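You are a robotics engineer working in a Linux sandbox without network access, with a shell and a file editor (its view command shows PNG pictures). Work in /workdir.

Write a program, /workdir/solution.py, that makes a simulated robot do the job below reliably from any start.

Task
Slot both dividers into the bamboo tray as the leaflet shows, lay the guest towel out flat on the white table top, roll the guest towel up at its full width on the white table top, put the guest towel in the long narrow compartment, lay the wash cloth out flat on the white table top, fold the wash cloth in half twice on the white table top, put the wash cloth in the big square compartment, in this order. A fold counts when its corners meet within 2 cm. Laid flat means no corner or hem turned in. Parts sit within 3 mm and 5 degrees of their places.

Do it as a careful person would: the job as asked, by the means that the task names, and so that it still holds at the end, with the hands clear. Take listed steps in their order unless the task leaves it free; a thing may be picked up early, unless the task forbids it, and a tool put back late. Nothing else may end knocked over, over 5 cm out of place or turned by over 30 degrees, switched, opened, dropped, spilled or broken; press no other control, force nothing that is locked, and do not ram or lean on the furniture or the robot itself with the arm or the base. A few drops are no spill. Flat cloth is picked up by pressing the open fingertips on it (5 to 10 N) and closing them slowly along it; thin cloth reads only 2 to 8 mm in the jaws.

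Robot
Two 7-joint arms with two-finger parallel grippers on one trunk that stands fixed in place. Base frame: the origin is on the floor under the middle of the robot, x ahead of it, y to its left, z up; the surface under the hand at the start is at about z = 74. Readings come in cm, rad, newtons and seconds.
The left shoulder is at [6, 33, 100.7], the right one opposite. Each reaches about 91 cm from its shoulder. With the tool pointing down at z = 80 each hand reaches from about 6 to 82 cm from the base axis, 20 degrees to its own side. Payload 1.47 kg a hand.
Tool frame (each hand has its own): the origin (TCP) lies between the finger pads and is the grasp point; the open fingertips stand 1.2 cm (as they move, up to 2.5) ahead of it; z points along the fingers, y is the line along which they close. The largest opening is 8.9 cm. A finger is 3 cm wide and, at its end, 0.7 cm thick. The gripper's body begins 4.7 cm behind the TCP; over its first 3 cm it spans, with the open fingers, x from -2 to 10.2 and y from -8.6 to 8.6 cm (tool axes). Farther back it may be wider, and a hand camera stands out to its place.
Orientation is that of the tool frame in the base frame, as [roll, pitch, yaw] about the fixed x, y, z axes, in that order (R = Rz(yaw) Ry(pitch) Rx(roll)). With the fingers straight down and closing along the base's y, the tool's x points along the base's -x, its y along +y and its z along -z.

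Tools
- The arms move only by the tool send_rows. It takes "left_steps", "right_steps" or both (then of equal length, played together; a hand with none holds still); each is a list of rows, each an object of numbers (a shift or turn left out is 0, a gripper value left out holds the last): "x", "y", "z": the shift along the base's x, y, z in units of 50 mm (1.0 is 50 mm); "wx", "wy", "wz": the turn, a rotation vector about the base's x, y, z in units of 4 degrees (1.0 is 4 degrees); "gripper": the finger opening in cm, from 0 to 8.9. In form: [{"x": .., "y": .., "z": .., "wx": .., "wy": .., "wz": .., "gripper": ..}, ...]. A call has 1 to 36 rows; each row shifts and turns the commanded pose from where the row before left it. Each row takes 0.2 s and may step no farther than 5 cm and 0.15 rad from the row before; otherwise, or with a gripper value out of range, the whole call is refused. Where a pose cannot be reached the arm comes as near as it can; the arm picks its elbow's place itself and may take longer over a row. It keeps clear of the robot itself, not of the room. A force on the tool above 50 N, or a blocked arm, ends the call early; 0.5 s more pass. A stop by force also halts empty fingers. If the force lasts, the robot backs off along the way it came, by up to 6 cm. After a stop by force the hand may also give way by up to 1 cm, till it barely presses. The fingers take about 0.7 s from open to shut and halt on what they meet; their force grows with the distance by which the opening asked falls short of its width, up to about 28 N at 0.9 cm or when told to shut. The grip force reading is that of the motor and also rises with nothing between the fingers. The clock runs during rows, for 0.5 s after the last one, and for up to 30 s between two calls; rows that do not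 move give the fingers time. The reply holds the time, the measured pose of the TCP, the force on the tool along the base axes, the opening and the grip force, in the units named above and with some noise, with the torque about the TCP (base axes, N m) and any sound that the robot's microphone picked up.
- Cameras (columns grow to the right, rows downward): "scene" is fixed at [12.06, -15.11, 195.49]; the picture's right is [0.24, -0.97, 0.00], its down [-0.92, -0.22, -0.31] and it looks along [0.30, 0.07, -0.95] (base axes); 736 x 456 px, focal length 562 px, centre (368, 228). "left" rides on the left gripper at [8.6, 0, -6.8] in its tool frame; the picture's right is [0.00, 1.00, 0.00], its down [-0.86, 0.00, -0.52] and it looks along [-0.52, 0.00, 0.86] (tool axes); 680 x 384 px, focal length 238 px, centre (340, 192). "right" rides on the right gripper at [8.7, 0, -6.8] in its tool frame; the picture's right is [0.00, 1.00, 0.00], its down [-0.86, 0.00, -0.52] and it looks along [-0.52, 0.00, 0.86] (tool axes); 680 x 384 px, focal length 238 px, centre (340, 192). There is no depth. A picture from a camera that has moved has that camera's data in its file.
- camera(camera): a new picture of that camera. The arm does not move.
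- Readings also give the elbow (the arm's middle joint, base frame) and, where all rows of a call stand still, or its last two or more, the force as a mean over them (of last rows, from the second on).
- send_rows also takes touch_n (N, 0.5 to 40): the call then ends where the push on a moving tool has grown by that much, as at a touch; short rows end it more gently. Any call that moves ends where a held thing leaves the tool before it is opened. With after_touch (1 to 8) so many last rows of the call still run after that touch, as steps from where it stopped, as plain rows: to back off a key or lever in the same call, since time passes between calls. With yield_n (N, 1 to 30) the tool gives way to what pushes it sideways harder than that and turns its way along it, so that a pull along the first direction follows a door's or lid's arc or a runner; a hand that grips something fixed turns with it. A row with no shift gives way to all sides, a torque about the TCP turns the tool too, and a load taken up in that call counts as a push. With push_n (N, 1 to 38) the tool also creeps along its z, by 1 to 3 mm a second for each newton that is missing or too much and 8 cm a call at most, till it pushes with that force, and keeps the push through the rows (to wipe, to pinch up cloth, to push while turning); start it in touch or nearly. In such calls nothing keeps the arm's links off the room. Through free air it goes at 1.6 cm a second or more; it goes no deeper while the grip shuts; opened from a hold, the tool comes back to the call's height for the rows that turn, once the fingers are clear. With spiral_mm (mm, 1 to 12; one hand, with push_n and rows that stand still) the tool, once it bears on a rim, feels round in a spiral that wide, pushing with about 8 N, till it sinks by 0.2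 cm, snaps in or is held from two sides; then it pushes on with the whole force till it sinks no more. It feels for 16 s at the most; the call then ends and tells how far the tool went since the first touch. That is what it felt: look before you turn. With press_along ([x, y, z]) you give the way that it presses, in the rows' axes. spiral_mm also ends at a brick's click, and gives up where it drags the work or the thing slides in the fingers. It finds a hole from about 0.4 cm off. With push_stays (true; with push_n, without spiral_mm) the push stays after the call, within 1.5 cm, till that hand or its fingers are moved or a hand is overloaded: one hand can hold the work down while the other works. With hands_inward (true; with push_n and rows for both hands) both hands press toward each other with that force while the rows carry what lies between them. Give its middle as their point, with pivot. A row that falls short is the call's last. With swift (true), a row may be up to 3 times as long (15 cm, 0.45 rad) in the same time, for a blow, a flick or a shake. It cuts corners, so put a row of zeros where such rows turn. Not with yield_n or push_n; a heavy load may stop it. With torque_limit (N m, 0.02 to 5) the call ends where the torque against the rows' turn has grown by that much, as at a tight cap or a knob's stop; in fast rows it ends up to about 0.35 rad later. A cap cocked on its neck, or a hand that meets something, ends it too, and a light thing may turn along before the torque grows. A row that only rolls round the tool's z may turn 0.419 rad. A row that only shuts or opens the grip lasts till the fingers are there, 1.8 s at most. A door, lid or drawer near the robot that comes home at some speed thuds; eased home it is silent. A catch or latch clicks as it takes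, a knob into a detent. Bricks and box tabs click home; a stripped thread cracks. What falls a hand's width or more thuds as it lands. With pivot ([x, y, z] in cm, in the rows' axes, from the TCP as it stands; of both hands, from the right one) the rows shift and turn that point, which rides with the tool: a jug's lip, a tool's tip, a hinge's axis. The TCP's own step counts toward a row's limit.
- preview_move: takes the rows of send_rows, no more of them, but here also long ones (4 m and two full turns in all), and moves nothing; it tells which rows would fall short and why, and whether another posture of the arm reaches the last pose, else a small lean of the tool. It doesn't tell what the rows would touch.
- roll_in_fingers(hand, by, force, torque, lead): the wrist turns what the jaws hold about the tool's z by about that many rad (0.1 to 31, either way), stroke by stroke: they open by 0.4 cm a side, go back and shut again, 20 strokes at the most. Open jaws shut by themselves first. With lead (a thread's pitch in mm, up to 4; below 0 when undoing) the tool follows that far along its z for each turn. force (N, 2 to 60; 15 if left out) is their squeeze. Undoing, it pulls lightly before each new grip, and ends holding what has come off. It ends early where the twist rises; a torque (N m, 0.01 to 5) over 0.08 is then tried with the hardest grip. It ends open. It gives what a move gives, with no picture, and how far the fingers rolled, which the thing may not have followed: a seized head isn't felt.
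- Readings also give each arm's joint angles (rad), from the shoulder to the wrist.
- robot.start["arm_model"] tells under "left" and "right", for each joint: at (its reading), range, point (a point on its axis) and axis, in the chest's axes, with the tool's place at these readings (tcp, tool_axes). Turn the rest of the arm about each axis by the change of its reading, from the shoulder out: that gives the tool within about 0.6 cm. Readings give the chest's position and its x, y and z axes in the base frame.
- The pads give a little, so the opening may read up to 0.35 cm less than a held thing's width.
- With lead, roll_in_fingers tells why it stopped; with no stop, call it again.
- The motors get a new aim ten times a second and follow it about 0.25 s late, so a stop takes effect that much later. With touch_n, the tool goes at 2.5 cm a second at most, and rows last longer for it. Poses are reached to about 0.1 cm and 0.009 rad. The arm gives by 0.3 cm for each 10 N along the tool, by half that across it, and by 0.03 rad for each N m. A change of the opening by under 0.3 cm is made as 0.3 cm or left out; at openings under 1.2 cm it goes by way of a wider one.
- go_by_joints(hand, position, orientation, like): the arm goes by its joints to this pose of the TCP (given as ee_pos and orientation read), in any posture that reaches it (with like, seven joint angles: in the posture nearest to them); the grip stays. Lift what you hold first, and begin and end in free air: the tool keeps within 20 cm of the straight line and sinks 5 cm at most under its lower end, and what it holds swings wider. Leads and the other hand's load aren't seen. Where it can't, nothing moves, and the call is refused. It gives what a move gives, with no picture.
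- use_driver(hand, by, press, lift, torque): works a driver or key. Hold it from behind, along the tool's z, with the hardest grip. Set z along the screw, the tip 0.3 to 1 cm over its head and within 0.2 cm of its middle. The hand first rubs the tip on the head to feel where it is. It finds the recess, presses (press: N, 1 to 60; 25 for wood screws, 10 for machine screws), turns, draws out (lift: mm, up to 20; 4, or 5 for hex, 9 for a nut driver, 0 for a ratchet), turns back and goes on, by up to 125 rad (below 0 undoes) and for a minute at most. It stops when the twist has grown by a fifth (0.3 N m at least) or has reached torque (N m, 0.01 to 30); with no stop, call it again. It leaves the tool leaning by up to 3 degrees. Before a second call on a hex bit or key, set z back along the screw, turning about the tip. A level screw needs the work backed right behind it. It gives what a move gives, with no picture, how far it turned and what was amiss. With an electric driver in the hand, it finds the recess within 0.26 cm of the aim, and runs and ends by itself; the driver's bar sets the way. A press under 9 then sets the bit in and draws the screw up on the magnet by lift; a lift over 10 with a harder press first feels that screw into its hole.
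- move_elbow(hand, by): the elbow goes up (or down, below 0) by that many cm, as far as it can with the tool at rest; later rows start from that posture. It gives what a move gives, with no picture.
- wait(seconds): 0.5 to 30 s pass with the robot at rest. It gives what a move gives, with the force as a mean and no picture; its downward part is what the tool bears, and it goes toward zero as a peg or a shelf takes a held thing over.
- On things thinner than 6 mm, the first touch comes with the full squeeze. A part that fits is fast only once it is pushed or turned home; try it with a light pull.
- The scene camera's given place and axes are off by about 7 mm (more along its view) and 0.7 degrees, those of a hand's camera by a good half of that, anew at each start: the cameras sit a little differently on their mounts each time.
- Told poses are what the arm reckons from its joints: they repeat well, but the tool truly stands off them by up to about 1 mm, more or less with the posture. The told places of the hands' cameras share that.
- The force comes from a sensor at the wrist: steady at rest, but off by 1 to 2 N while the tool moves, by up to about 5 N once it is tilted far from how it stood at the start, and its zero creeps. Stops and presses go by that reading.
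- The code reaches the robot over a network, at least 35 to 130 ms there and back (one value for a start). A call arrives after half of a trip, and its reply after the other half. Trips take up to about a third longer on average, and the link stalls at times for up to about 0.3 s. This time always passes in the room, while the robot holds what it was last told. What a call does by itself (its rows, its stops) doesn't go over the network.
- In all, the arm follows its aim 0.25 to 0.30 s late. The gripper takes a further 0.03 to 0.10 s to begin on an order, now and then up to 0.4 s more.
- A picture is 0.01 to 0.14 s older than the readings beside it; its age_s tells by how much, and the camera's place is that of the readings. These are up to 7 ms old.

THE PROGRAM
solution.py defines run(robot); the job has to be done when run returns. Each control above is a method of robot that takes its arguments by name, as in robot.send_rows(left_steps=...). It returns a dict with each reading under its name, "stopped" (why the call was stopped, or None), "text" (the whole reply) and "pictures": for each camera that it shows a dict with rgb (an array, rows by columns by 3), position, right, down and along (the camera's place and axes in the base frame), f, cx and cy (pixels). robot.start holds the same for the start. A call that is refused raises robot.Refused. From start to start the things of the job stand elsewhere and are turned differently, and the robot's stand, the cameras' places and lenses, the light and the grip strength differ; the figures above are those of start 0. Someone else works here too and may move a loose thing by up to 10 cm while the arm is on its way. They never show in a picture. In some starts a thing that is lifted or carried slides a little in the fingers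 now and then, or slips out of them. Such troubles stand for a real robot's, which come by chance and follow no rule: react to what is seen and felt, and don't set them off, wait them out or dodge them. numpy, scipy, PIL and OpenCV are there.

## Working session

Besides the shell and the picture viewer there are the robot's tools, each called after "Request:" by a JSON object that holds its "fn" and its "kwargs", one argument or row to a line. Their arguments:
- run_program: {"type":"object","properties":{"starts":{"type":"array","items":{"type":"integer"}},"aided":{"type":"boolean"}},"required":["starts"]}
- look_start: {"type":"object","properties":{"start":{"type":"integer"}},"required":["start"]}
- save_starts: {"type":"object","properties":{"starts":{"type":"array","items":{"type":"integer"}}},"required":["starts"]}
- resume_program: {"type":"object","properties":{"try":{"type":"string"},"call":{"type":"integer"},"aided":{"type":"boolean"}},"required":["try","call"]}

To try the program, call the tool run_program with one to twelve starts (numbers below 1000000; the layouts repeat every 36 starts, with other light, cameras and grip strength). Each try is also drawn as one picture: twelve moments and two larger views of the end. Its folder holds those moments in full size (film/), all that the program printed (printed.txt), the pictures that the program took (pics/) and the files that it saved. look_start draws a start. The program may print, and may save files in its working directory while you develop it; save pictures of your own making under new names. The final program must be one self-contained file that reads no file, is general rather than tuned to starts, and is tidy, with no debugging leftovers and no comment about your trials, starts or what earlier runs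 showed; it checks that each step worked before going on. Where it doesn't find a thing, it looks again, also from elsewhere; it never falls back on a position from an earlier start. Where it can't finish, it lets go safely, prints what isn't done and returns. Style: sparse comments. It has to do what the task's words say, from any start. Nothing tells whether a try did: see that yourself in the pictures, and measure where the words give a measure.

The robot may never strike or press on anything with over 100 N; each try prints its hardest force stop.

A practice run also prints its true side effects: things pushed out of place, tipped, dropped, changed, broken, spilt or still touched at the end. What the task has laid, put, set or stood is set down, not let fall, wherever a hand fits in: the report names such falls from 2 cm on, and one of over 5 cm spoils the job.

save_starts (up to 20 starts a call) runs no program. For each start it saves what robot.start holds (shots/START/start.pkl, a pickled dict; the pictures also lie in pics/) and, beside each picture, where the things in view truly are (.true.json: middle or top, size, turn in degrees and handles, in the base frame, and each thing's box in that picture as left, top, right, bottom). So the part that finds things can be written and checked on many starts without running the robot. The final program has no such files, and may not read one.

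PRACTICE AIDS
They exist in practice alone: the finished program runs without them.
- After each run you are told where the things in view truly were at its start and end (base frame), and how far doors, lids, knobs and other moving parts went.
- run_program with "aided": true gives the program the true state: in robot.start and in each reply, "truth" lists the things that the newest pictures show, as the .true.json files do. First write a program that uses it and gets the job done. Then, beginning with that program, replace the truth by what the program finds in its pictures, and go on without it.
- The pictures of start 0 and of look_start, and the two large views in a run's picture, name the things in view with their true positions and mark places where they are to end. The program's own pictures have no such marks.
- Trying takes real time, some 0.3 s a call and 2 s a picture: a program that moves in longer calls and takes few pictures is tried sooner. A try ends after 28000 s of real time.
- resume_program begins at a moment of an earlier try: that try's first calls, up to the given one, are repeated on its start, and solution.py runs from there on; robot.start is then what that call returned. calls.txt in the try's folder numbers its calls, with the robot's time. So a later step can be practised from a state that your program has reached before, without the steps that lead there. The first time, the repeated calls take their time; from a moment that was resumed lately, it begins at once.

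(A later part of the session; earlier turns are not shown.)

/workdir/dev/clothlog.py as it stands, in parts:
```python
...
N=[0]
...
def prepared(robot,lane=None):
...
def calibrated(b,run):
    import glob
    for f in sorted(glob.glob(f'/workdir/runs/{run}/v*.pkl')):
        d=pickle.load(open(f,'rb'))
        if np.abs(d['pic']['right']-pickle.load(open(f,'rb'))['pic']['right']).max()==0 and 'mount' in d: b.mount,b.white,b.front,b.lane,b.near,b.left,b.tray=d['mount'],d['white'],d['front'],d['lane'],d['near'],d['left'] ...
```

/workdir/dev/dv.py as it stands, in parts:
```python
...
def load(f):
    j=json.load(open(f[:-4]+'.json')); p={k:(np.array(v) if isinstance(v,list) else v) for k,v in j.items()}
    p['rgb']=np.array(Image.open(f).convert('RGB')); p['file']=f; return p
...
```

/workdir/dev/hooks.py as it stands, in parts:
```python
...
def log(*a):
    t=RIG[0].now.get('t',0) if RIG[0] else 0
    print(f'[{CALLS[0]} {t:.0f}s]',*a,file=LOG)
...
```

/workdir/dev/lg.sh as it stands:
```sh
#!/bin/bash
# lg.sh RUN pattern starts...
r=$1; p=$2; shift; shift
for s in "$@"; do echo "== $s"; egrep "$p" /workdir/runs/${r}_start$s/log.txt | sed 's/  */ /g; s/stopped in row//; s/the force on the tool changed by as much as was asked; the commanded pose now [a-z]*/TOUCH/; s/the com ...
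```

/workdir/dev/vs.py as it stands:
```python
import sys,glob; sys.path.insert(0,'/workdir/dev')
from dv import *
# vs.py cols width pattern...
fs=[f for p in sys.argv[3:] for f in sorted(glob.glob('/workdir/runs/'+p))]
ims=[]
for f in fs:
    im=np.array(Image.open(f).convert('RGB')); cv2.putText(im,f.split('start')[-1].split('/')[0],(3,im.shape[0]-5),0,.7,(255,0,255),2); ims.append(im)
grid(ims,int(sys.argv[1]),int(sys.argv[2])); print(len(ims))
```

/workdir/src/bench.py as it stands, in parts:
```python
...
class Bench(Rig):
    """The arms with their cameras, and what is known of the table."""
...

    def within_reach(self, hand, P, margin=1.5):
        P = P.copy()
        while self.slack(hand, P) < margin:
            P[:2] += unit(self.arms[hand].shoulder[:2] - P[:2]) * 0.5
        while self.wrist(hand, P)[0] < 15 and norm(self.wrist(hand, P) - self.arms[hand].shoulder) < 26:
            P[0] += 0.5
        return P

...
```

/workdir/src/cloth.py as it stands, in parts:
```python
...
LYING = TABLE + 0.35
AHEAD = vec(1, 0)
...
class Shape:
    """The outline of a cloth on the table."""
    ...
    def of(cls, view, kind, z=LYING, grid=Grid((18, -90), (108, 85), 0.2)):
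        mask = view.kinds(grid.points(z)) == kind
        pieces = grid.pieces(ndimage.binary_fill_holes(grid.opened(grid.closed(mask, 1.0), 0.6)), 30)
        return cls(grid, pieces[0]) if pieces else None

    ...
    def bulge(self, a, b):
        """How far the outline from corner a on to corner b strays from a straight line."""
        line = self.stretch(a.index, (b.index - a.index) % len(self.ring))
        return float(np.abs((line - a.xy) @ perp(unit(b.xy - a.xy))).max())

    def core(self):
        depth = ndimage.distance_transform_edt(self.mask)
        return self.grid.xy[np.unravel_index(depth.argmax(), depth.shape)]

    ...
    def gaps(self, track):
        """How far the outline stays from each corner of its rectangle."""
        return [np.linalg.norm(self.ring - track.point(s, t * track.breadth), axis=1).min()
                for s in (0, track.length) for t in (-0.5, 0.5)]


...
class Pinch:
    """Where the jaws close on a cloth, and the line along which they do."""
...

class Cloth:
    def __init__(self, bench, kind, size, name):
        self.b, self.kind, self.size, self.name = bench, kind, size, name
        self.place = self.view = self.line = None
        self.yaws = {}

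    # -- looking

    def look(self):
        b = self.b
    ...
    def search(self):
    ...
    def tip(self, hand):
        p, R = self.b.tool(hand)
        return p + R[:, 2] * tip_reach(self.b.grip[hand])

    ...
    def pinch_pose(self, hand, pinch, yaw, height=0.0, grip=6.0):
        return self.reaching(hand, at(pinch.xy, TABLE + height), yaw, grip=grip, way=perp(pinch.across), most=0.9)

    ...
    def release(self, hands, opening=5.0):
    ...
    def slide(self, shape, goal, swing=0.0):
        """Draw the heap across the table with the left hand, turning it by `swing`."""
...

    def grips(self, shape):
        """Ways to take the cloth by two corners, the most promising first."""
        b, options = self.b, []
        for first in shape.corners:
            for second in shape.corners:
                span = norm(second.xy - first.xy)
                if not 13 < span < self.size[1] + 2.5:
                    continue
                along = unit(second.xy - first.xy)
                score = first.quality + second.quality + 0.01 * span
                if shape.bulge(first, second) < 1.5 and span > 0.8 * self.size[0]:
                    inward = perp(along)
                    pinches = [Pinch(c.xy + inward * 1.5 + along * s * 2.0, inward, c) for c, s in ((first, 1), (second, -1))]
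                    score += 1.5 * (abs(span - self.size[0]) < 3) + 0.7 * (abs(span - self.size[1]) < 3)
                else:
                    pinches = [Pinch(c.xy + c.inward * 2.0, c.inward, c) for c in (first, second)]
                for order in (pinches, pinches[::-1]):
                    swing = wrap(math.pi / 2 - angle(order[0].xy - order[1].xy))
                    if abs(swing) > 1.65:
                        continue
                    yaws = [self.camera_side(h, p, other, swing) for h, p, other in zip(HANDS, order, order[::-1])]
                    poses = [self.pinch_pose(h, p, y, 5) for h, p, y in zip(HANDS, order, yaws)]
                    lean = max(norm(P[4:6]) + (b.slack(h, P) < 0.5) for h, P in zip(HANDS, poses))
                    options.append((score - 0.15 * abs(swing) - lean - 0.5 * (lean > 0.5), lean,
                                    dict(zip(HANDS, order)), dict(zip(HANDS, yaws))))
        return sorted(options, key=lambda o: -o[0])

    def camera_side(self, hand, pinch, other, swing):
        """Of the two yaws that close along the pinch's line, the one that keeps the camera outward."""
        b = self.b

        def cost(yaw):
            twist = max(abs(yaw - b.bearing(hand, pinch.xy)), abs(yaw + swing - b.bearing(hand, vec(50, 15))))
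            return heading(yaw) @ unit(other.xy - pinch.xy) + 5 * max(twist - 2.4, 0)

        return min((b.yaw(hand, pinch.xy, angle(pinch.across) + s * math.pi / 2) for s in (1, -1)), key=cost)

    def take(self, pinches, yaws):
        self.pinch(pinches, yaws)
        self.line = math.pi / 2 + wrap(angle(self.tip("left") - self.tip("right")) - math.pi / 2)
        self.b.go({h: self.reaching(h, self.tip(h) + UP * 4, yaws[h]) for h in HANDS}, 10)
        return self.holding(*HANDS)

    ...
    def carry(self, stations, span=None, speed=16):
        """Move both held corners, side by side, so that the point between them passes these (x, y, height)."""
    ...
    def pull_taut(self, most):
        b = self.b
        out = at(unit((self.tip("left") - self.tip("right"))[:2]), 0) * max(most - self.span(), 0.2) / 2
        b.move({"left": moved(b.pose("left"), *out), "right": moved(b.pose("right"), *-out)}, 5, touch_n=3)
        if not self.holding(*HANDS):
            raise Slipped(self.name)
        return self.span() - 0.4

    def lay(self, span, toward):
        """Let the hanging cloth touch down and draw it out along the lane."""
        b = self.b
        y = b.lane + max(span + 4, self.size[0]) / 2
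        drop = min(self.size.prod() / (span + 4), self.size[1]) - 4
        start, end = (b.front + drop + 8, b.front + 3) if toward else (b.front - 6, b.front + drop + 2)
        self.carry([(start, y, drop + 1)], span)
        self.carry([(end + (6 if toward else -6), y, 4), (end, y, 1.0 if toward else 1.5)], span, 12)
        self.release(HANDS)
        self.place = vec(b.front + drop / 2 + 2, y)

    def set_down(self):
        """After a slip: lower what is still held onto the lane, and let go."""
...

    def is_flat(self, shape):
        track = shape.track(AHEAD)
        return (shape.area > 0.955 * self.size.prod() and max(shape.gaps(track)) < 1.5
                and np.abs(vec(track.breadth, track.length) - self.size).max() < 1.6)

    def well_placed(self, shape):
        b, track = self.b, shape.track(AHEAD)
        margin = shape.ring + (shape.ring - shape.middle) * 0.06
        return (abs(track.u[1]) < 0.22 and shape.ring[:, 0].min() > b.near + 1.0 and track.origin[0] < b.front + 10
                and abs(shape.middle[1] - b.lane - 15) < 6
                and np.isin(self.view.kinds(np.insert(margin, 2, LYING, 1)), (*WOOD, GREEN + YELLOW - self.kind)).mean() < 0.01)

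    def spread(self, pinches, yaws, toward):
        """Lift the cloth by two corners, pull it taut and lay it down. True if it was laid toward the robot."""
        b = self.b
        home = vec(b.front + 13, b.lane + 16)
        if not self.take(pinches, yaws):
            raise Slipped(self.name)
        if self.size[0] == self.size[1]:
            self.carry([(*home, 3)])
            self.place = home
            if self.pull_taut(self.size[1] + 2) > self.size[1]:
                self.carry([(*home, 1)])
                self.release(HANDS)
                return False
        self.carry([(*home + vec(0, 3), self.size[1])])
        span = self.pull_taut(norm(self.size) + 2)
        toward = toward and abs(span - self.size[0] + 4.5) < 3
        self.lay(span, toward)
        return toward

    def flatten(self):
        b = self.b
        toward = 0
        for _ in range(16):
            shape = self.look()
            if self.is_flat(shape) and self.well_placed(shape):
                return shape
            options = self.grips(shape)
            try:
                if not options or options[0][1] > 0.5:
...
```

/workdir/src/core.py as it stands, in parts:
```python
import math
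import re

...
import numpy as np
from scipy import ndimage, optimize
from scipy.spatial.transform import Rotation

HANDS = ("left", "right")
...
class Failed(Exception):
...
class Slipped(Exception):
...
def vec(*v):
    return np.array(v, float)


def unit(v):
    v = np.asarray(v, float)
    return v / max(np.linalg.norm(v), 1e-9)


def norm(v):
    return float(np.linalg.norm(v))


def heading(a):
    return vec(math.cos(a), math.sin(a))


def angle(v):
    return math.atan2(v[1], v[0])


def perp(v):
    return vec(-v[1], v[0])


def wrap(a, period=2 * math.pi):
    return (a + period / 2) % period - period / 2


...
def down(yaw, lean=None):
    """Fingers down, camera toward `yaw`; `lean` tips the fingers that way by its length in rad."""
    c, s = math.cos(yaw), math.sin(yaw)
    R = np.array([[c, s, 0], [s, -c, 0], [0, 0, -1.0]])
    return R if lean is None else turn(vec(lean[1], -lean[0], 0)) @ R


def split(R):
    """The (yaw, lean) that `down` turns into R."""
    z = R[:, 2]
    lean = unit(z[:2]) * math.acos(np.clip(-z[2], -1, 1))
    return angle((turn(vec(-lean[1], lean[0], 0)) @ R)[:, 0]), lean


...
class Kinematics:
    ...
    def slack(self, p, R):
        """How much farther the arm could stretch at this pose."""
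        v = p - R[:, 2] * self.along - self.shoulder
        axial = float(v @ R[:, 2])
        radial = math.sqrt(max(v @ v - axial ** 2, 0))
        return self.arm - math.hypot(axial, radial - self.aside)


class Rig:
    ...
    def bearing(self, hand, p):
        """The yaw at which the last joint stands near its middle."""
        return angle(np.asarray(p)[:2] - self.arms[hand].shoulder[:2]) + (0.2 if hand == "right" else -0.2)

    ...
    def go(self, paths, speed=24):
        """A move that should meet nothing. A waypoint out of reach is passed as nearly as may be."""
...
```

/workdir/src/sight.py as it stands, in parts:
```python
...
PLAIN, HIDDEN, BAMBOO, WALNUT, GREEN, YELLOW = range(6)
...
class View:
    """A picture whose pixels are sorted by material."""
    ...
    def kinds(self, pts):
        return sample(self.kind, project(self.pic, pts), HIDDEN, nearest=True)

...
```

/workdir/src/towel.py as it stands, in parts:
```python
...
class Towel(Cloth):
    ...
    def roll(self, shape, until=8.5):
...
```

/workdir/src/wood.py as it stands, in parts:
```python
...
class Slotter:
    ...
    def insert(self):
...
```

```bash
cd /workdir; W=400 dev/lg.sh 039 . 0; python dev/vs.py 3 500 '039_start0/p*.png' '039_start0/v02g.png'
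```

```text
== 0
[6 552s] look 1 g a0.38 0.38 o[43.8 19.4] -8d 15.6x28.0 gap1.2 78.2
[10 569s] pinch [('l', 0.48, 0.01), ('r', 0.44, 0.0)]
[13 576s] wrapped [0.48, 0.44]
[19 588s] look 2 g a0.20 0.2 o[46.3 19.5] -7d 7.3x29.5 gap1.2 78.6
[25 601s] track [46.41 19.22] 6.995140207999183 28.257541497856977
[26 609s] STOP {} out of reach (([59.29, 39.57, 92.86]), ([0.1, 0. , -0.1]))
[30 619s] aloft [49.34 18.71 94.96 1.44 -0. -0. 3.] 3.16 [[48.0, 31.5, 91.0], [43.1, 9.1, 91.1], [47.8, 6.7, 88.1], [51.8, 29.2, 89.0]]
[32 624s] aloft [61.06 -47.96 94.92 1.45 -0. 0. 3.] 3.16 [[59.6, -35.8, 90.1], [55.0, -57.6, 90.9], [59.8, -59.9, 87.8], [63.5, -38.0, 88.5]]
[41 645s] {'name': 'guest towel', 'centre': [61.1, -48.0, 76.7], 'corners': [[66.4, -35.2, 76.3], [59.8, -34.1, 77.5], [55.7, -60.0, 75.4], [62.5, -61.2, 76.5]], 'top_z': 79.3, 'own_corners': [[59.8, -34.1, 77.5], [55.4, -59.3, 78.1], [59.3, -61.7, 75.8], [63.5, -35.9, 76.0]], 'lies_open': 0.18}
6
```

View /workdir/dev/a.png

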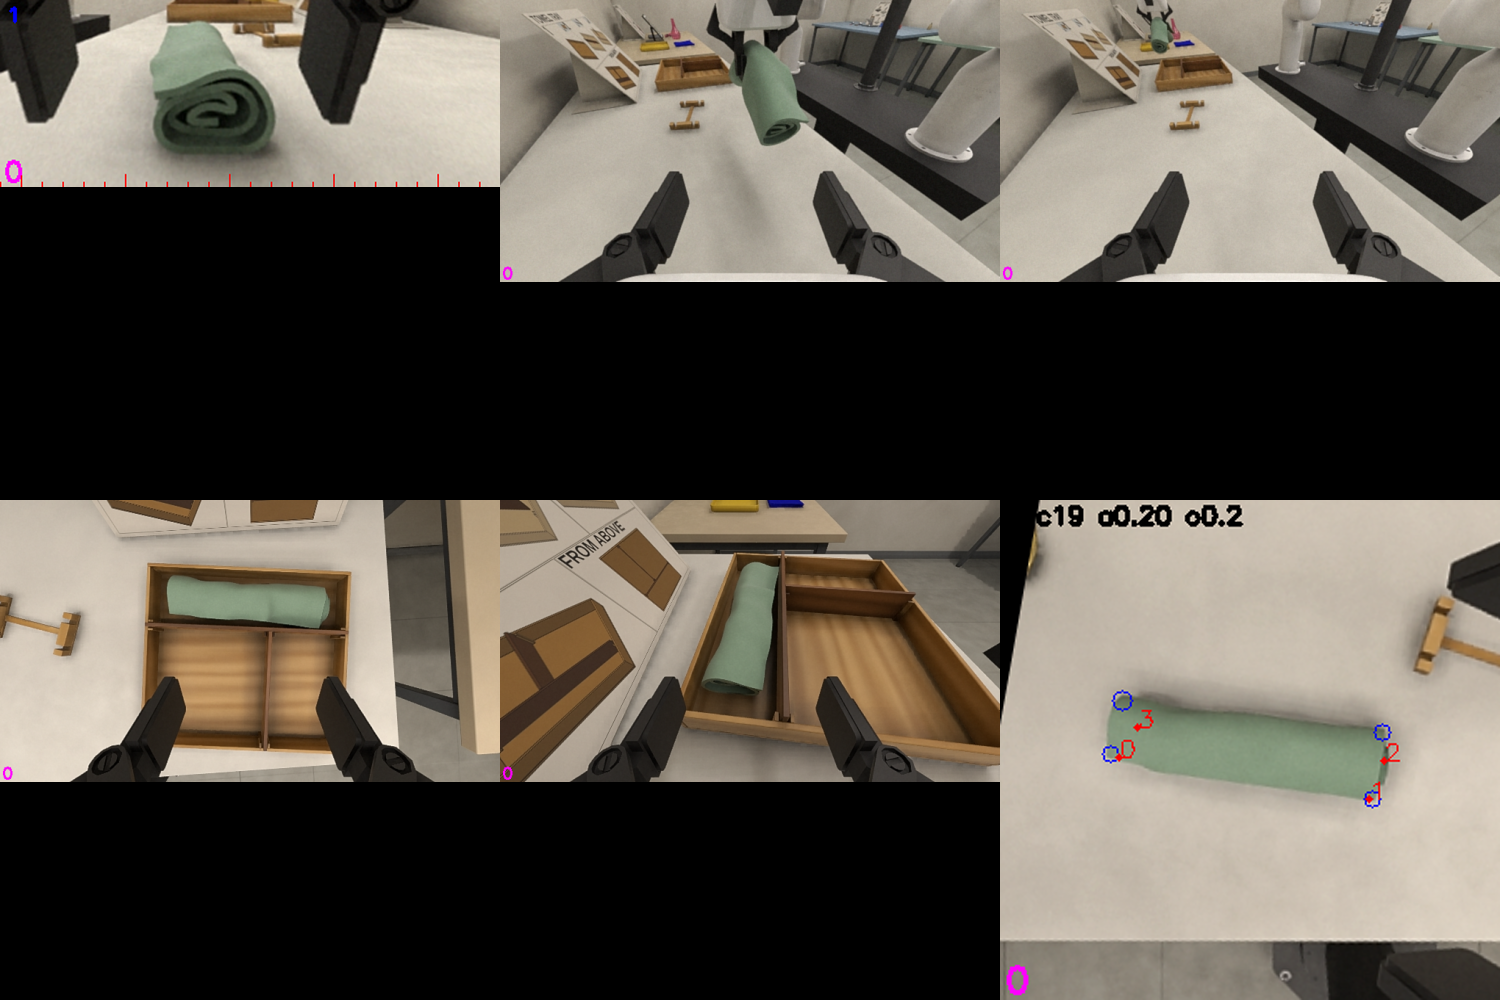

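```bash
cd /workdir; cat > dev/t_flat.py <<'E'
import sys,glob,pickle,re; sys.path[:0]=['/workdir/src','/workdir/dev']
from cloth import *
class R: pass
def bench(d):
    r=R(); r.start=pickle.load(open('/workdir/shots/0/start.pkl','rb')); b=Bench(r)
    b.front,b.lane,b.near,b.left,b.tray,b.mount,b.white=[d[k] for k in ('front','lane','near','left','tray','mount','white')]; return b
if __name__=='__main__':
  for run in sorted(glob.glob('/workdir/runs/035_start*')):
    print(run[-12:]); L=open(run+'/log.txt').read().split('FLAT')[0]
    for m in list(re.finditer(r'look (\d+) g (.*?)(?=look \d+ |\Z)',L,re.S))[:9]:
        d=pickle.load(open(f'{run}/v{int(m[1]):02d}.pkl','rb')); b=bench(d); c=Cloth(b,GREEN,vec(27.6,39.6),'')
        hand='right' if d['pic']['down'][1]<-0.5 else 'left'
        s=Shape.of(View(d['pic'],d['white'][hand],d['mount'][hand]),GREEN); o=c.grips(s)
        if not o: print('  none'); continue
        k=[p.corner for p in o[0][2].values()]
        lay=re.search(r'lay -> None \(.\((.*?)\)',m[2]); pin=re.search(r'pinch (.*)',m[2])
        print(f"  {m[1]} open {d['true']['lies_open']} sc {o[0][0]:.1f} span {norm(k[0].xy-k[1].xy):.1f} bulge {min(s.bulge(*k),s.bulge(*k[::-1])):.1f}",[(round(x.angle,2),x.runs) for x in k],lay and lay[1],pin and pin[1])
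E
python dev/t_flat.py | sed "s/\.0,/,/g; s/\.0\]/]/g; s/'//g"
```

```text
035_start454
  3 open 0.28 sc 2.1 span 25.8 bulge 4.9 [(1.59, [11, 6]), (1.46, [6, 11])] 27.50, False [(-, 0.72, 0.01), (2@0.5, 0.42, 0.0)]
  4 open 0.78 sc 3.6 span 27.6 bulge 0.5 [(1.55, [28, 27]), (1.61, [39, 28])] 23.40, True [(0@0.3, 0.65, 0.01), (1@0.2, 0.65, 0.01)]
  5 open 1.0 sc 3.7 span 27.1 bulge 0.3 [(1.56, [28, 41]), (1.52, [40, 28])] None None
035_start490
  3 open 0.28 sc 2.1 span 25.7 bulge 4.6 [(1.63, [11, 6]), (1.49, [5, 11])] 24.30, True [(-, 0.72, 0.01), (2@0.2, 0.29, 0.01)]
  4 open 0.83 sc 3.1 span 26.6 bulge 1.4 [(1.96, [13, 4]), (1.66, [38, 5])] 23.38, True [(-, 0.8, 0.01), (2@0.3, 1.09, 0.0)]
  5 open 0.87 sc 3.7 span 28.0 bulge 0.9 [(1.42, [29, 33]), (1.25, [39, 29])] 24.33, False [(-, 0.61, 0.01), (2@0.5, 0.64, 0.01)]
  6 open 0.87 sc 3.6 span 27.5 bulge 0.5 [(1.53, [28, 32]), (1.7, [38, 28])] 23.50, True [(0@0.3, 0.83, 0.02), (1@0.3, 0.77, 0.01)]
  7 open 0.99 sc 3.6 span 26.8 bulge 0.4 [(1.66, [28, 40]), (1.64, [40, 28])] None None
035_start526
  3 open 0.28 sc 2.1 span 25.4 bulge 4.4 [(1.62, [11, 6]), (1.4, [5, 10])] 24.23, True [(-, 0.89, 0.01), (2@0.3, 0.37, 0.01)]
  4 open 0.86 sc 2.1 span 37.5 bulge 1.9 [(1.61, [26, 36]), (1.57, [34, 16])] 35.55, False [(1@0.4, 0.44, 0.0), (2@0.1, 0.33, 0.01)]
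  5 open 1.0 sc 2.9 span 39.0 bulge 0.7 [(1.65, [27, 40]), (1.59, [40, 25])] 35.20, False [(1@1.0, 0.59, 0.01), (2@0.1, 0.67, 0.04)]
  6 open 0.97 sc 3.4 span 26.0 bulge 0.3 [(1.56, [40, 27]), (1.6, [27, 40])] 22.97, True [(2@0.3, 0.7, 0.0), (3@0.3, 0.7, 0.01)]
  7 open 1.0 sc 3.6 span 26.2 bulge 0.4 [(1.68, [27, 40]), (1.58, [40, 27])] None None
035_start562
  3 open 0.28 sc 2.0 span 25.4 bulge 4.5 [(1.64, [10, 6]), (1.42, [5, 11])] 24.52, True [(-, 0.82, 0.01), (2@0.3, 0.31, 0.01)]
  4 open 0.84 sc 3.6 span 26.7 bulge 1.1 [(1.66, [20, 5]), (1.55, [36, 5])] 24.63, True [(-, 1.09, 0.01), (2@0.3, 0.68, 0.01)]
  5 open 0.92 sc 3.4 span 28.0 bulge 0.7 [(1.83, [29, 7]), (1.52, [40, 29])] 24.09, False [(-, 0.82, 0.01), (2@0.5, 0.68, 0.01)]
  6 open 0.94 sc 3.6 span 27.3 bulge 0.5 [(1.62, [28, 33]), (1.63, [40, 28])] 22.88, True [(0@0.4, 0.82, 0.0), (1@0.4, 0.65, 0.01)]
  7 open 0.99 sc 3.4 span 26.2 bulge 0.2 [(1.77, [27, 40]), (1.61, [40, 27])] 22.19, True [(0@0.2, 0.75, 0.01), (1@0.3, 0.75, 0.01)]
  8 open 0.99 sc 3.6 span 26.3 bulge 0.3 [(1.63, [27, 40]), (1.65, [40, 27])] 22.54, False [(0@0.3, 1.19, 0.01), (1@0.4, 0.82, 0.01)]
  9 open 0.93 sc 3.7 span 27.4 bulge 0.5 [(1.57, [28, 37]), (1.56, [36, 28])] 23.71, True [(3@0.3, 0.71, 0.01), (2@0.5, 0.54, 0.0)]
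  10 open 1.0 sc 3.6 span 26.4 bulge 0.4 [(1.57, [27, 40]), (1.67, [40, 27])] 22.72, True [(3@0.3, 0.68, 0.01), (2@0.4, 0.85, 0.01)]
  11 open 1.0 sc 3.6 span 26.4 bulge 0.4 [(1.57, [27, 40]), (1.65, [40, 27])] 22.53, False [(3@0.2, 0.65, 0.01), (2@0.5, 0.61, 0.0)]
035_start598
  3 open 0.28 sc 2.0 span 25.6 bulge 4.4 [(1.68, [11, 6]), (1.51, [5, 11])] 25.53, True [(-, 0.87, 0.01), (2@0.5, 0.32, 0.01)]
  4 open 0.9 sc 3.3 span 25.8 bulge 0.9 [(1.79, [26, 3]), (1.58, [39, 26])] None [(3@0.5, 0.23, 0.01), (2@0.1, 0.84, 0.01)]
  5 open 0.42 sc 1.6 span 26.9 bulge 2.3 [(1.61, [10, 21]), (1.6, [12, 10])] 33.60, False [(0@0.4, 0.41, 0.0), (3@1.5, 0.84, 0.0)]
  6 open 0.42 sc 2.1 span 38.7 bulge 4.4 [(1.52, [8, 3]), (1.5, [11, 3])] 35.01, False [(0@0.2, 0.49, 0.01), (3@2.8, 0.61, 0.01)]
  7 open 0.42 sc 2.1 span 39.3 bulge 1.8 [(1.72, [5, 24]), (1.65, [10, 9])] 36.40, False [(-, 0.84, 0.0), (3@3.8, 0.61, 0.01)]
  8 open 0.41 sc 2.2 span 35.9 bulge 6.7 [(1.52, [8, 4]), (1.4, [17, 4])] 43.46, False [(0@0.5, 0.81, 0.01), (2@0.3, 0.41, 0.01)]
  9 open 0.6 sc 3.3 span 26.7 bulge 0.8 [(1.54, [27, 15]), (1.14, [42, 28])] 22.63, True [(3@0.5, 0.67, 0.01), (2@0.2, 0.41, 0.06)]
  10 open 0.94 sc 3.7 span 26.2 bulge 0.5 [(1.46, [27, 37]), (1.62, [38, 27])] 22.12, True [(3@0.1, 0.67, 0.01), (2@0.4, 0.64, 0.01)]
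  11 open 0.95 sc 3.6 span 26.2 bulge 0.3 [(1.57, [27, 38]), (1.62, [38, 27])] 22.35, False [(3@0.1, 0.72, 0.01), (2@0.4, 0.75, 0.0)]
035_start634
  3 open 0.28 sc 2.0 span 25.4 bulge 4.4 [(1.66, [10, 6]), (1.48, [5, 11])] 25.69, True [(-, 0.76, 0.01), (2@0.5, 0.43, 0.01)]
  4 open 0.87 sc 3.5 span 26.4 bulge 0.9 [(1.72, [16, 5]), (1.61, [39, 7])] 24.23, True [(3@4.0, 0.84, 0.0), (2@0.3, 0.68, 0.0)]
  5 open 0.92 sc 3.7 span 27.6 bulge 0.9 [(1.54, [24, 35]), (1.37, [40, 26])] 23.71, False [(-, 1.08, 0.01), (2@0.6, 0.84, 0.0)]
  6 open 1.0 sc 3.6 span 27.0 bulge 0.7 [(1.56, [27, 40]), (1.69, [39, 28])] None None
035_start670
  3 open 0.28 sc 2.1 span 25.9 bulge 4.7 [(1.6, [11, 6]), (1.45, [5, 11])] 24.29, True [(-, 0.73, 0.01), (2@0.4, 0.39, 0.0)]
  4 open 0.84 sc 3.3 span 27.4 bulge 0.9 [(1.88, [22, 5]), (1.62, [15, 5])] 23.98, True [(-, 0.68, 0.01), (2@0.2, 0.75, 0.01)]
  5 open 0.87 sc 3.4 span 27.9 bulge 0.9 [(1.89, [28, 6]), (1.48, [38, 29])] 24.00, False [(-, 0.88, 0.01), (2@0.4, 0.6, 0.01)]
  6 open 0.86 sc 3.6 span 27.6 bulge 0.6 [(1.51, [28, 33]), (1.63, [38, 29])] 23.19, True [(0@0.2, 0.73, 0.01), (1@0.6, 0.68, 0.01)]
  7 open 0.99 sc 3.4 span 26.6 bulge 0.3 [(1.75, [28, 40]), (1.63, [41, 28])] None None
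035_start706
  3 open 0.28 sc 2.0 span 25.5 bulge 4.7 [(1.67, [10, 6]), (1.47, [5, 11])] 24.82, True [(-, 0.76, 0.0), (2@0.4, 0.32, 0.01)]
  4 open 0.84 sc 3.4 span 26.3 bulge 1.5 [(1.85, [16, 4]), (1.45, [23, 20])] 22.88, True [(-, 0.81, 0.01), (2@0.4, 0.49, 0.0)]
  5 open 0.88 sc 3.6 span 27.9 bulge 0.6 [(1.71, [29, 31]), (1.35, [39, 29])] 24.42, False [(-, 0.89, 0.01), (2@0.4, 0.68, 0.01)]
  6 open 0.89 sc 3.6 span 27.4 bulge 0.6 [(1.6, [28, 32]), (1.66, [39, 28])] 23.50, True [(0@0.2, 0.81, 0.01), (1@0.4, 0.68, 0.01)]
  7 open 1.0 sc 3.5 span 26.2 bulge 0.5 [(1.74, [27, 39]), (1.61, [40, 27])] None None
```

```bash
cd /workdir; python - <<'E'
p='src/cloth.py'; s=open(p).read()
a=s.index('    def grips(self'); b=s.index('    def camera_side')
s=s[:a]+'''    def grips(self, shape, avoid):
        """Ways to take the cloth by two corners, the most promising first."""
        b, options = self.b, []
        for first in shape.corners:
            for second in shape.corners:
                span = norm(second.xy - first.xy)
                if not 13 < span < self.size[1] + 2.5:
                    continue
                along, bulge = unit(second.xy - first.xy), shape.bulge(first, second)
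                hem = (bulge < 0.8 and abs(span - self.size[0] + 0.4) < 1.4
                       and all(abs(c.angle - 1.62) < 0.22 for c in (first, second)))
                score = first.quality + second.quality + 0.01 * span + hem
                if bulge < 1.5 and span > 0.8 * self.size[0]:
                    inward = perp(along)
                    pinches = [Pinch(c.xy + inward * 1.5 + along * s * 2.0, inward, c) for c, s in ((first, 1), (second, -1))]
                    score += 0.4 + 0.6 * (abs(span - self.size[0]) < 3)
                else:
                    pinches = [Pinch(c.xy + c.inward * 2.0, c.inward, c) for c in (first, second)]
                score -= sum(0.35 * (norm(c.xy - xy) < 5) for c in (first, second) for xy in avoid)
                score -= sum(self.crowded(p.xy, 4.5) for p in pinches)
                for order in (pinches, pinches[::-1]):
                    swing = wrap(math.pi / 2 - angle(order[0].xy - order[1].xy))
                    if abs(swing) > 1.65:
                        continue
                    yaws = [self.camera_side(h, p, other, swing) for h, p, other in zip(HANDS, order, order[::-1])]
                    poses = [self.pinch_pose(h, p, y, 5) for h, p, y in zip(HANDS, order, yaws)]
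                    lean = max(norm(P[4:6]) + (b.slack(h, P) < 0.5) for h, P in zip(HANDS, poses))
                    options.append(Hold(score - 0.15 * abs(swing) - lean - 0.5 * (lean > 0.5), lean, hem,
                                        dict(zip(HANDS, order)), dict(zip(HANDS, yaws))))
        return sorted(options, key=lambda o: -o.score)

    def foreign(self, xy):
        """Which of these places show something other than this cloth or the bare table."""
        return np.isin(self.view.kinds(np.insert(xy, 2, LYING, -1)), (*WOOD, GREEN + YELLOW - self.kind))

    def crowded(self, xy, radius):
        return self.foreign(xy + np.array([heading(a) * radius for a in np.arange(0, 6.2, 0.2)])).mean() > 0.1

'''+s[b:]
s=s.replace('''class Cloth:
''','''Hold = collections.namedtuple("Hold", "score lean hem pinches yaws")


class Cloth:
''')
a=s.index('    def is_flat')
s=s[:a]+'''    def is_flat(self, shape):
        track = shape.track(AHEAD)
        scale = vec(track.breadth, track.length) / self.size
        return (shape.area > 0.96 * self.size.prod() and max(shape.gaps(track)) < 1.4
                and scale.min() > 0.968 * max(scale.max(), 1))

    def well_placed(self, shape):
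        b, track = self.b, shape.track(AHEAD)
        return (abs(track.u[1]) < 0.22 and shape.ring[:, 0].min() > b.near + 1.0 and track.origin[0] < b.front + 10
                and abs(shape.middle[1] - b.lane - 15) < 6
                and self.foreign(shape.ring + (shape.ring - shape.middle) * 0.06).mean() < 0.01)

    def spread(self, hold, toward):
        """Lift the cloth by two corners, pull it taut and lay it down. Returns where the corners were let go."""
        b = self.b
        home = vec(b.front + 13, b.lane + 16)
        if not self.take(hold.pinches, hold.yaws):
            raise Slipped(self.name)
        if self.size[0] == self.size[1] and not hold.hem:
            self.carry([(*home, 3)])
            self.place = home
            if self.pull_taut(self.size[1] + 2) > self.size[1]:
                self.carry([(*home, 1)])
                return self.drop()
        self.carry([(*home + vec(0, 3), self.size[1])])
        self.lay(self.pull_taut(norm(self.size) + 2), toward)
        return self.drop()

    def drop(self):
        places = [self.tip(h)[:2] for h in HANDS]
        self.release(HANDS)
        return places

    def flatten(self):
        """Lay it down by one end and then by the other until it lies flat in the lane."""
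        b = self.b
        toward, avoid = False, []
        for _ in range(16):
            shape = self.look()
            flat = self.is_flat(shape)
            if flat and self.well_placed(shape):
                return shape
            holds, avoid = self.grips(shape, [] if flat else avoid), []
            try:
                if not holds or holds[0].lean > 0.5:
                    self.slide(shape, vec(b.front + 13, b.lane + 16))
                else:
                    toward = holds[0].hem and (flat or not toward)
                    avoid = self.spread(holds[0], toward)
            except Slipped:
                self.set_down()
        raise Failed(f"the {self.name} does not lie flat")
'''
s=s.replace('''span, 12)
        self.release(HANDS)
''','''span, 12)
''')
open(p,'w').write(s)
p='src/core.py'; s=open(p).read(); s=s.replace("import math\n","import collections\nimport math\n",1); open(p,'w').write(s)
E
cat > solution.py <<'E'
import sys; sys.path[:0]=['/workdir/dev']
from clothlog import *
def run(robot):
    b=prepared(robot,4.6); calibrated(b,'033_start0')
    c=Cloth(b,YELLOW,vec(26,26),'wash cloth'); c.place=vec(73,51)
    _l=Cloth.look
    def look(c):
        s=_l(c)
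        k=np.array(c.true['own_corners']); log('sides',np.linalg.norm(k-np.roll(k,1,0),axis=1))
        if c.true['lies_open']>.97 or N[0]>7: raise Failed('done')
        return s
    Cloth.look=look
    try: c.flatten()
    except Failed as e: print(e)
E
```

```text
(no output)
```

Request:
{"fn": "resume_program", "kwargs": {
  "try": "039_start0",
  "call": 313,
  "aided": true
}}

```text
start 0: the program crashed; ended at 698 s after 19 calls; force stops 1, the hardest at 50 N; side effects: none; picture: runs/040_start0/film.png
truly, at the start (base frame, cm): bamboo tray middle [51.0, -46.8, 76.2], turned 173.0 degrees; long divider middle [62.0, -7.1, 76.9], turned -108.0 degrees; short divider middle [57.7, -5.6, 76.9], turned -108.0 degrees; guest towel middle [42.9, 31.3, 76.1], its own corners [[31.7, 27.8, 74.5], [45.3, 20.8, 76.9], [54.7, 21.0, 74.8], [34.2, 34.5, 78.6]], 29% lying open; white table top top [64.0, -5.0, 74.0], turned -90.0 degrees; long narrow compartment top [61.0, -47.9, 74.6], turned 173.0 degrees; wash cloth middle [69.7, 21.9, 76.0], its own corners [[74.3, 9.0, 74.3], [72.3, 23.0, 74.3], [72.8, 32.5, 74.3], [59.4, 19.0, 74.8]], 32% lying open; big square compartment top [46.8, -39.7, 74.6], turned 173.0 degrees; divider rack middle [59.8, -7.1, 74.9], turned -108.0 degrees; leaflet middle [84.8, -44.9, 87.3], turned -91.0 degrees
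truly, at the end (base frame, cm): bamboo tray middle [51.1, -46.6, 76.2], turned 174.0 degrees; long divider middle [55.8, -47.1, 77.1], turned -96.0 degrees; short divider middle [45.8, -49.8, 77.1], turned 173.0 degrees; guest towel middle [61.2, -48.1, 76.8], its own corners [[60.2, -34.4, 77.3], [55.4, -59.4, 78.4], [59.1, -61.7, 75.8], [63.9, -36.2, 76.0]], 18% lying open; white table top top [64.0, -5.0, 74.0], turned -90.0 degrees; long narrow compartment top [61.1, -47.7, 74.6], turned 174.0 degrees; wash cloth middle [50.3, 22.5, 75.5], its own corners [[65.1, 23.5, 74.6], [51.1, 26.1, 74.3], [37.0, 25.0, 74.3], [53.4, 11.4, 74.7]], 40% lying open; big square compartment top [46.9, -39.5, 74.6], turned 174.0 degrees; divider rack middle [59.8, -7.1, 74.9], turned -108.0 degrees
Traceback (most recent call last):
  File "/workdir/src/cloth.py", line 392, in flatten
    avoid = self.spread(holds[0], toward)
  File "/workdir/src/cloth.py", line 361, in spread
    raise Slipped(self.name)
core.Slipped: wash cloth

During handling of the above exception, another exception occurred:

Traceback (most recent call last):
  File "solution.py", line 13, in run
    try: c.flatten()
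         ~~~~~~~~~^^
  File "/workdir/src/cloth.py", line 394, in flatten
    self.set_down()
    ~~~~~~~~~~~~~^^
  File "/workdir/src/cloth.py", line 341, in set_down
    self.release([hand])
    ~~~~~~~~~~~~^^^^^^^^
  File "/workdir/src/cloth.py", line 197, in release
    b.go(paths, 14)
    ~~~~^^^^^^^^^^^
  File "/workdir/src/core.py", line 225, in go
    raise Blocked(stop)
core.Blocked: stopped in row 6 (right hand): the force on the tool passed its limit at 50 N (the readings are from after the stop) (hand on the other arm); the commanded pose is now the measured one
```

```bash
cd /workdir; W=400 dev/lg.sh 040 . 0; python dev/vs.py 4 330 '040_start0/v*.png'
```

```text
== 0
[4 659s] look 1 w a0.33 0.3 o[64.5 48.9] 5d 21.3x14.9 gap6.1 79.8
[4 659s] sides [12.8 12.78 11.04 20.1]
[7 668s] pinch [('l', 0.96, 0.01)]
[13 684s] look 2 w a0.45 0.4 o[40.1 17.] 18d 24.4x16.8 gap5.9 79.5
[13 684s] sides [16.83 14.24 14.14 21.31]
[17 695s] pinch [('0@0.4', 0.0, 0.04), ('3@0.2', 0.0, 0.05)]
[19 698s] STOP {}  6 (right hand): the force on the tool passed its limit at 50 N (the readings are from after the (([62.78, 23.33, 87.21]), ([0.4, 0.3, -0.6]))
2
```

View /workdir/dev/a.png

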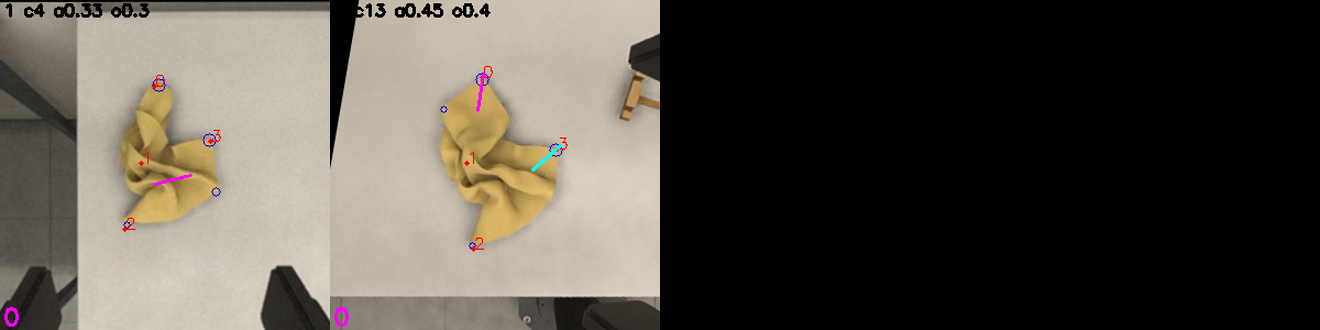

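```bash
cd /workdir; tail -8 runs/040_start0/calls.txt; ls runs/040_start0/film; python dev/vs.py 2 736 '040_start0/film/*1[01]*' '040_start0/film/*09*' '040_start0/film/*12*'
```

```text
325 683.7 s send_rows
326 683.8 s camera
327 688.6 s send_rows
328 690.0 s send_rows
329 691.1 s send_rows
330 694.8 s send_rows
331 696.0 s send_rows
332 698.2 s send_rows
00_544s.png
01_544s.png
02_574s.png
03_574s.png
04_605s.png
05_605s.png
06_638s.png
07_638s.png
08_673s.png
09_673s.png
10_698s.png
11_698s.png
3
```

View /workdir/runs/040_start0/film.png

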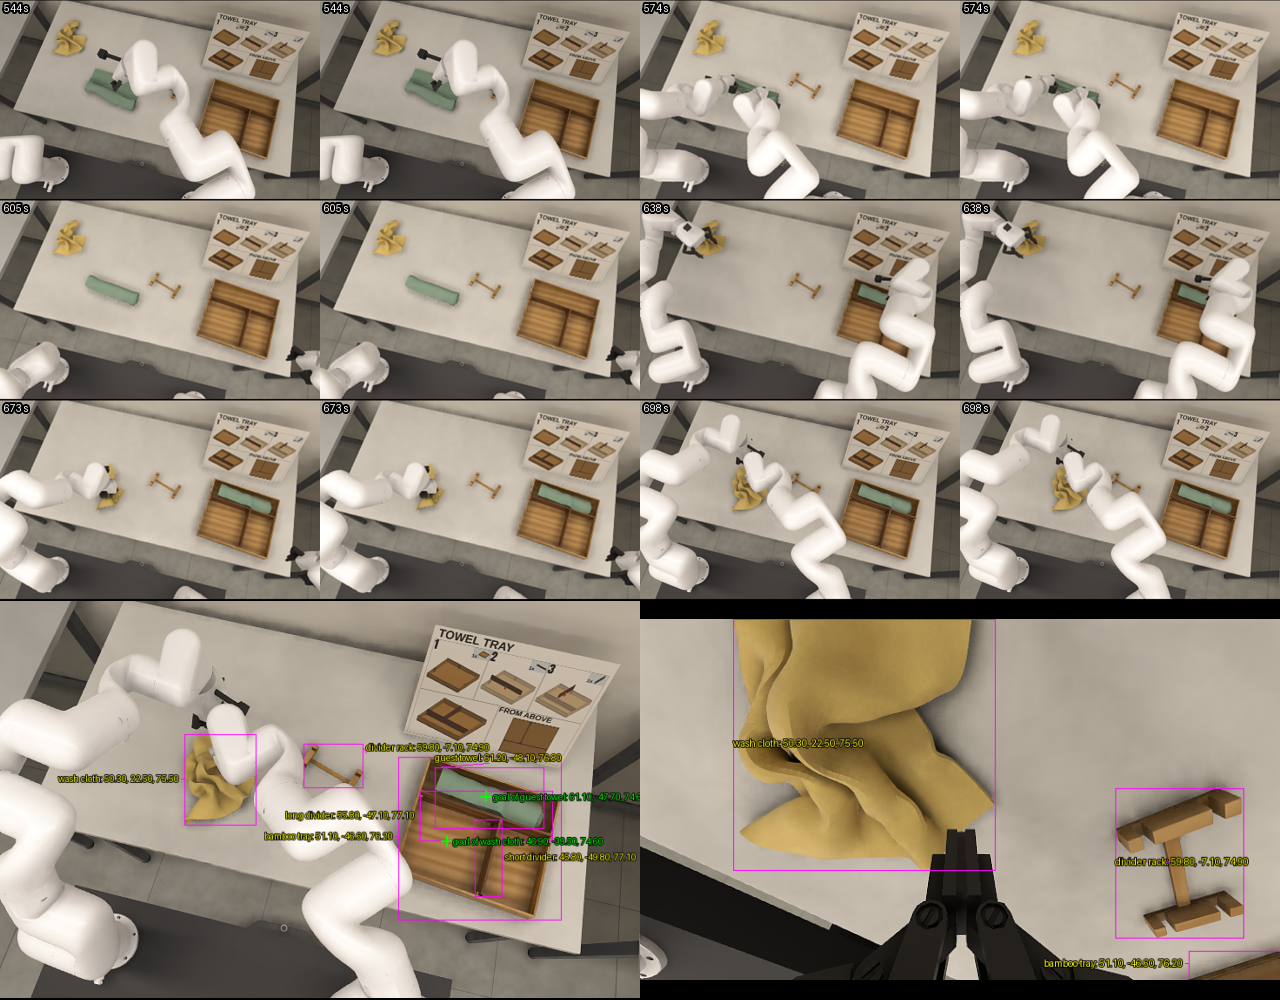

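```bash
cd /workdir; python - <<'E'
p='src/cloth.py'; s=open(p).read()
a=s.index('    def grips(self'); b=s.index('    def foreign')
s=s[:a]+'''    def grips(self, shape, avoid):
        """Ways to take the cloth by two corners, the most promising first."""
        b, options = self.b, []
        for first, second in itertools.permutations(shape.corners, 2):
            span = norm(second.xy - first.xy)
            if not 13 < span < self.size[1] + 2.5:
                continue
            along, bulge = unit(second.xy - first.xy), shape.bulge(first, second)
            hem = (bulge < 0.8 and abs(span - self.size[0] + 0.4) < 1.4
                   and all(abs(c.angle - 1.62) < 0.22 for c in (first, second)))
            score = first.quality + second.quality + 0.01 * span + hem
            if bulge < 1.5 and span > 0.8 * self.size[0]:
                inward = perp(along)
                pinches = [Pinch(c.xy + inward * 1.5 + along * s * 2.0, inward, c) for c, s in ((first, 1), (second, -1))]
                score += 0.4 + 0.6 * (abs(span - self.size[0]) < 3)
            else:
                pinches = [Pinch(c.xy + c.inward * 2.0, c.inward, c) for c in (first, second)]
            score -= sum(0.35 * (norm(c.xy - xy) < 5) for c in (first, second) for xy in avoid)
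            score -= sum(self.crowded(p.xy, 4.5) for p in pinches)
            for order in (pinches, pinches[::-1]):
                swing = wrap(math.pi / 2 - angle(order[0].xy - order[1].xy))
                if abs(swing) > 1.65:
                    continue
                cost, yaws = self.stance(order, swing)
                pair = {h: Pinch(p.xy, perp(heading(yaws[h])), p.corner) for h, p in zip(HANDS, order)}
                poses = {h: self.pinch_pose(h, p, yaws[h], 5) for h, p in pair.items()}
                lean = max(norm(P[4:6]) + (b.slack(h, P) < 0.5) for h, P in poses.items())
                if cost < 3:
                    options.append(Hold(score - cost - 0.15 * abs(swing) - lean - 0.5 * (lean > 0.5), lean, hem, pair, yaws))
        return sorted(options, key=lambda o: -o.score)

    def stance(self, pinches, swing):
        """Yaws that close along the pinches' lines as nearly as the wrists and the other hand allow, and their cost."""
        b, choices = self.b, []
        for hand, pinch, other in zip(HANDS, pinches, pinches[::-1]):
            choices.append([])
            for side, skew in itertools.product((1, -1), (0, 0.35, -0.35, 0.7, -0.7)):
                yaw = b.yaw(hand, pinch.xy, angle(pinch.across) + side * math.pi / 2 + skew)
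                if max(abs(yaw - b.bearing(hand, pinch.xy)), abs(yaw + swing - b.bearing(hand, vec(50, 15)))) < 2.6:
                    choices[-1].append((0.6 * skew ** 2 + 0.05 * (1 + heading(yaw) @ unit(other.xy - pinch.xy)), yaw))
        for (cost, left), (more, right) in sorted(itertools.product(*choices), key=lambda c: c[0][0] + c[1][0]):
            if b.clearance([p.xy for p in pinches], (left, right)) > 0.5:
                return cost + more, {"left": left, "right": right}
        return math.inf, {h: 0.0 for h in HANDS}

'''+s[b:]
a=s.index('    def camera_side'); b=s.index('    def take(')
s=s[:a]+s[b:]
open(p,'w').write(s)
p='src/core.py'; s=open(p).read(); s=s.replace("import math\n","import itertools\nimport math\n",1); open(p,'w').write(s)
p='src/bench.py'; s=open(p).read()
s=s.replace('''    def within_reach(''','''    def clearance(self, places, yaws):
        """The gap between two upright hands at these places, and between their wrists and forearms."""
        grippers, arms = [], []
        for hand, xy, yaw in zip(HANDS, places, yaws):
            ahead, back = heading(yaw), unit(self.arms[hand].shoulder[:2] - xy)
            grippers.append([xy + ahead * x + perp(ahead) * y for x, y in ((0, -5.5), (0, 0), (0, 5.5), (8, -2.5), (8, 2.5))])
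            arms.append([xy + back * x for x in (0, 7.6, 15, 22)])
        return min(distance.cdist(*grippers).min() - 7.0, distance.cdist(*arms).min() - 12.5)

    def within_reach(''')
open(p,'w').write(s)
p='src/core.py'; s=open(p).read(); s=s.replace("from scipy.spatial.transform","from scipy.spatial import distance\nfrom scipy.spatial.transform",1).replace("import ndimage, optimize","import ndimage"); open(p,'w').write(s)
E
grep -n optimize src/*.py; sed -i 's/c.place=vec(73,51)/c.place=vec(50,22)/' solution.py; python - <<'E'
import sys; sys.path[:0]=['/workdir/dev']
from t_flat import *
import time
d=pickle.load(open('/workdir/runs/040_start0/v02.pkl','rb')); b=bench(d); c=Cloth(b,YELLOW,vec(26,26),'')
c.view=View(d['pic'],d['white']['right'],d['mount']['right']); s=Shape.of(c.view,YELLOW); t=time.time()
for o in c.grips(s,[]): print(round(o.score,2),round(o.lean,2),[(p.xy.round(),round(o.yaws[h],2)) for h,p in o.pinches.items()])
print(time.time()-t)
E
```

```text
1.12 0.0 [(array([39., 24.]), 0.48), (array([52., 13.]), 0.37)]
1.12 0.0 [(array([39., 24.]), 0.48), (array([52., 13.]), 0.37)]
0.98 0.0 [(array([59., 28.]), -0.02), (array([52., 13.]), 3.17)]
0.98 0.0 [(array([59., 28.]), -0.02), (array([52., 13.]), 3.17)]
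0.78 0.48 [(array([39., 24.]), 0.83), (array([63., 24.]), 1.41)]
0.78 0.48 [(array([39., 24.]), 0.83), (array([63., 24.]), 1.41)]
0.03272843360900879
```

Request:
{"fn": "resume_program", "kwargs": {
  "try": "040_start0",
  "call": 326,
  "aided": true
}}

```text
start 0: the program ran to its end; ended at 815 s after 50 calls; force stops 0; side effects: none; picture: runs/041_start0/film.png
truly, at the start (base frame, cm): bamboo tray middle [51.0, -46.8, 76.2], turned 173.0 degrees; long divider middle [62.0, -7.1, 76.9], turned -108.0 degrees; short divider middle [57.7, -5.6, 76.9], turned -108.0 degrees; guest towel middle [42.9, 31.3, 76.1], its own corners [[31.7, 27.8, 74.5], [45.3, 20.8, 76.9], [54.7, 21.0, 74.8], [34.2, 34.5, 78.6]], 29% lying open; white table top top [64.0, -5.0, 74.0], turned -90.0 degrees; long narrow compartment top [61.0, -47.9, 74.6], turned 173.0 degrees; wash cloth middle [69.7, 21.9, 76.0], its own corners [[74.3, 9.0, 74.3], [72.3, 23.0, 74.3], [72.8, 32.5, 74.3], [59.4, 19.0, 74.8]], 32% lying open; big square compartment top [46.8, -39.7, 74.6], turned 173.0 degrees; divider rack middle [59.8, -7.1, 74.9], turned -108.0 degrees; leaflet middle [84.8, -44.9, 87.3], turned -91.0 degrees
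truly, at the end (base frame, cm): bamboo tray middle [51.1, -46.6, 76.2], turned 174.0 degrees; long divider middle [55.8, -47.1, 77.1], turned -96.0 degrees; short divider middle [45.8, -49.8, 77.1], turned 173.0 degrees; guest towel middle [61.2, -48.1, 76.8], its own corners [[60.2, -34.4, 77.3], [55.4, -59.4, 78.4], [59.1, -61.7, 75.8], [63.9, -36.2, 76.0]], 18% lying open; white table top top [64.0, -5.0, 74.0], turned -90.0 degrees; long narrow compartment top [61.1, -47.7, 74.6], turned 174.0 degrees; wash cloth middle [48.1, 18.4, 74.3], its own corners [[35.1, 4.6, 74.3], [33.8, 31.2, 74.6], [60.6, 33.0, 74.3], [62.2, 5.3, 74.3]], 98% lying open; big square compartment top [46.9, -39.5, 74.6], turned 174.0 degrees; divider rack middle [59.8, -7.1, 74.9], turned -108.0 degrees
done
```

```bash
cd /workdir; W=400 dev/lg.sh 041 . 0; python dev/vs.py 4 330 '041_start0/v*.png'
```

```text
== 0
[4 687s] look 1 w a0.45 0.4 o[40.1 17.] 18d 24.3x16.8 gap5.9 79.5
[4 687s] sides [16.83 14.24 14.14 21.31]
[8 702s] pinch [('2@0.5', 0.48, 0.01), ('3@0.2', 0.48, 0.01)]
[11 708s] pull_taut -> 19.07 ('(28.00)', [0.44, 0.48])
[13 711s] pull_taut -> 19.35 ('(38.77)', [0.48, 0.48])
[15 718s] lay ('(19.35, False)', [0.44, 0.48])
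[20 728s] look 2 w a0.80 0.72 o[42.9 19.5] -5d 20.6x27.3 gap1.8 77.0
[20 728s] sides [15.12 27.38 13.77 24.85]
[24 745s] pinch [('1@3.2', 0.8, 0.01), ('0@3.3', 0.8, 0.01)]
[27 748s] pull_taut -> 23.32 ('(28.00)', [0.76, 0.64])
[29 752s] pull_taut -> 23.35 ('(38.77)', [0.76, 0.64])
[31 758s] lay ('(23.35, False)', [0.76, 0.6])
[36 769s] look 3 w a0.92 0.81 o[41.2 18.] 0d 22.7x27.7 gap0.8 76.1
[36 769s] sides [17.22 27.03 18.1 27.7]
[40 790s] pinch [('-', 0.68, 0.01), ('-', 0.68, 0.0)]
[43 797s] pull_taut -> 23.36 ('(38.77)', [0.64, 0.64])
[45 804s] lay ('(23.36, True)', [0.64, 0.64])
[50 814s] look 4 w a1.11 0.98 o[34.5 17.3] 3d 27.4x27.6 gap0.9 74.9
[50 814s] sides [27.11 26.63 26.86 27.75]
4
```

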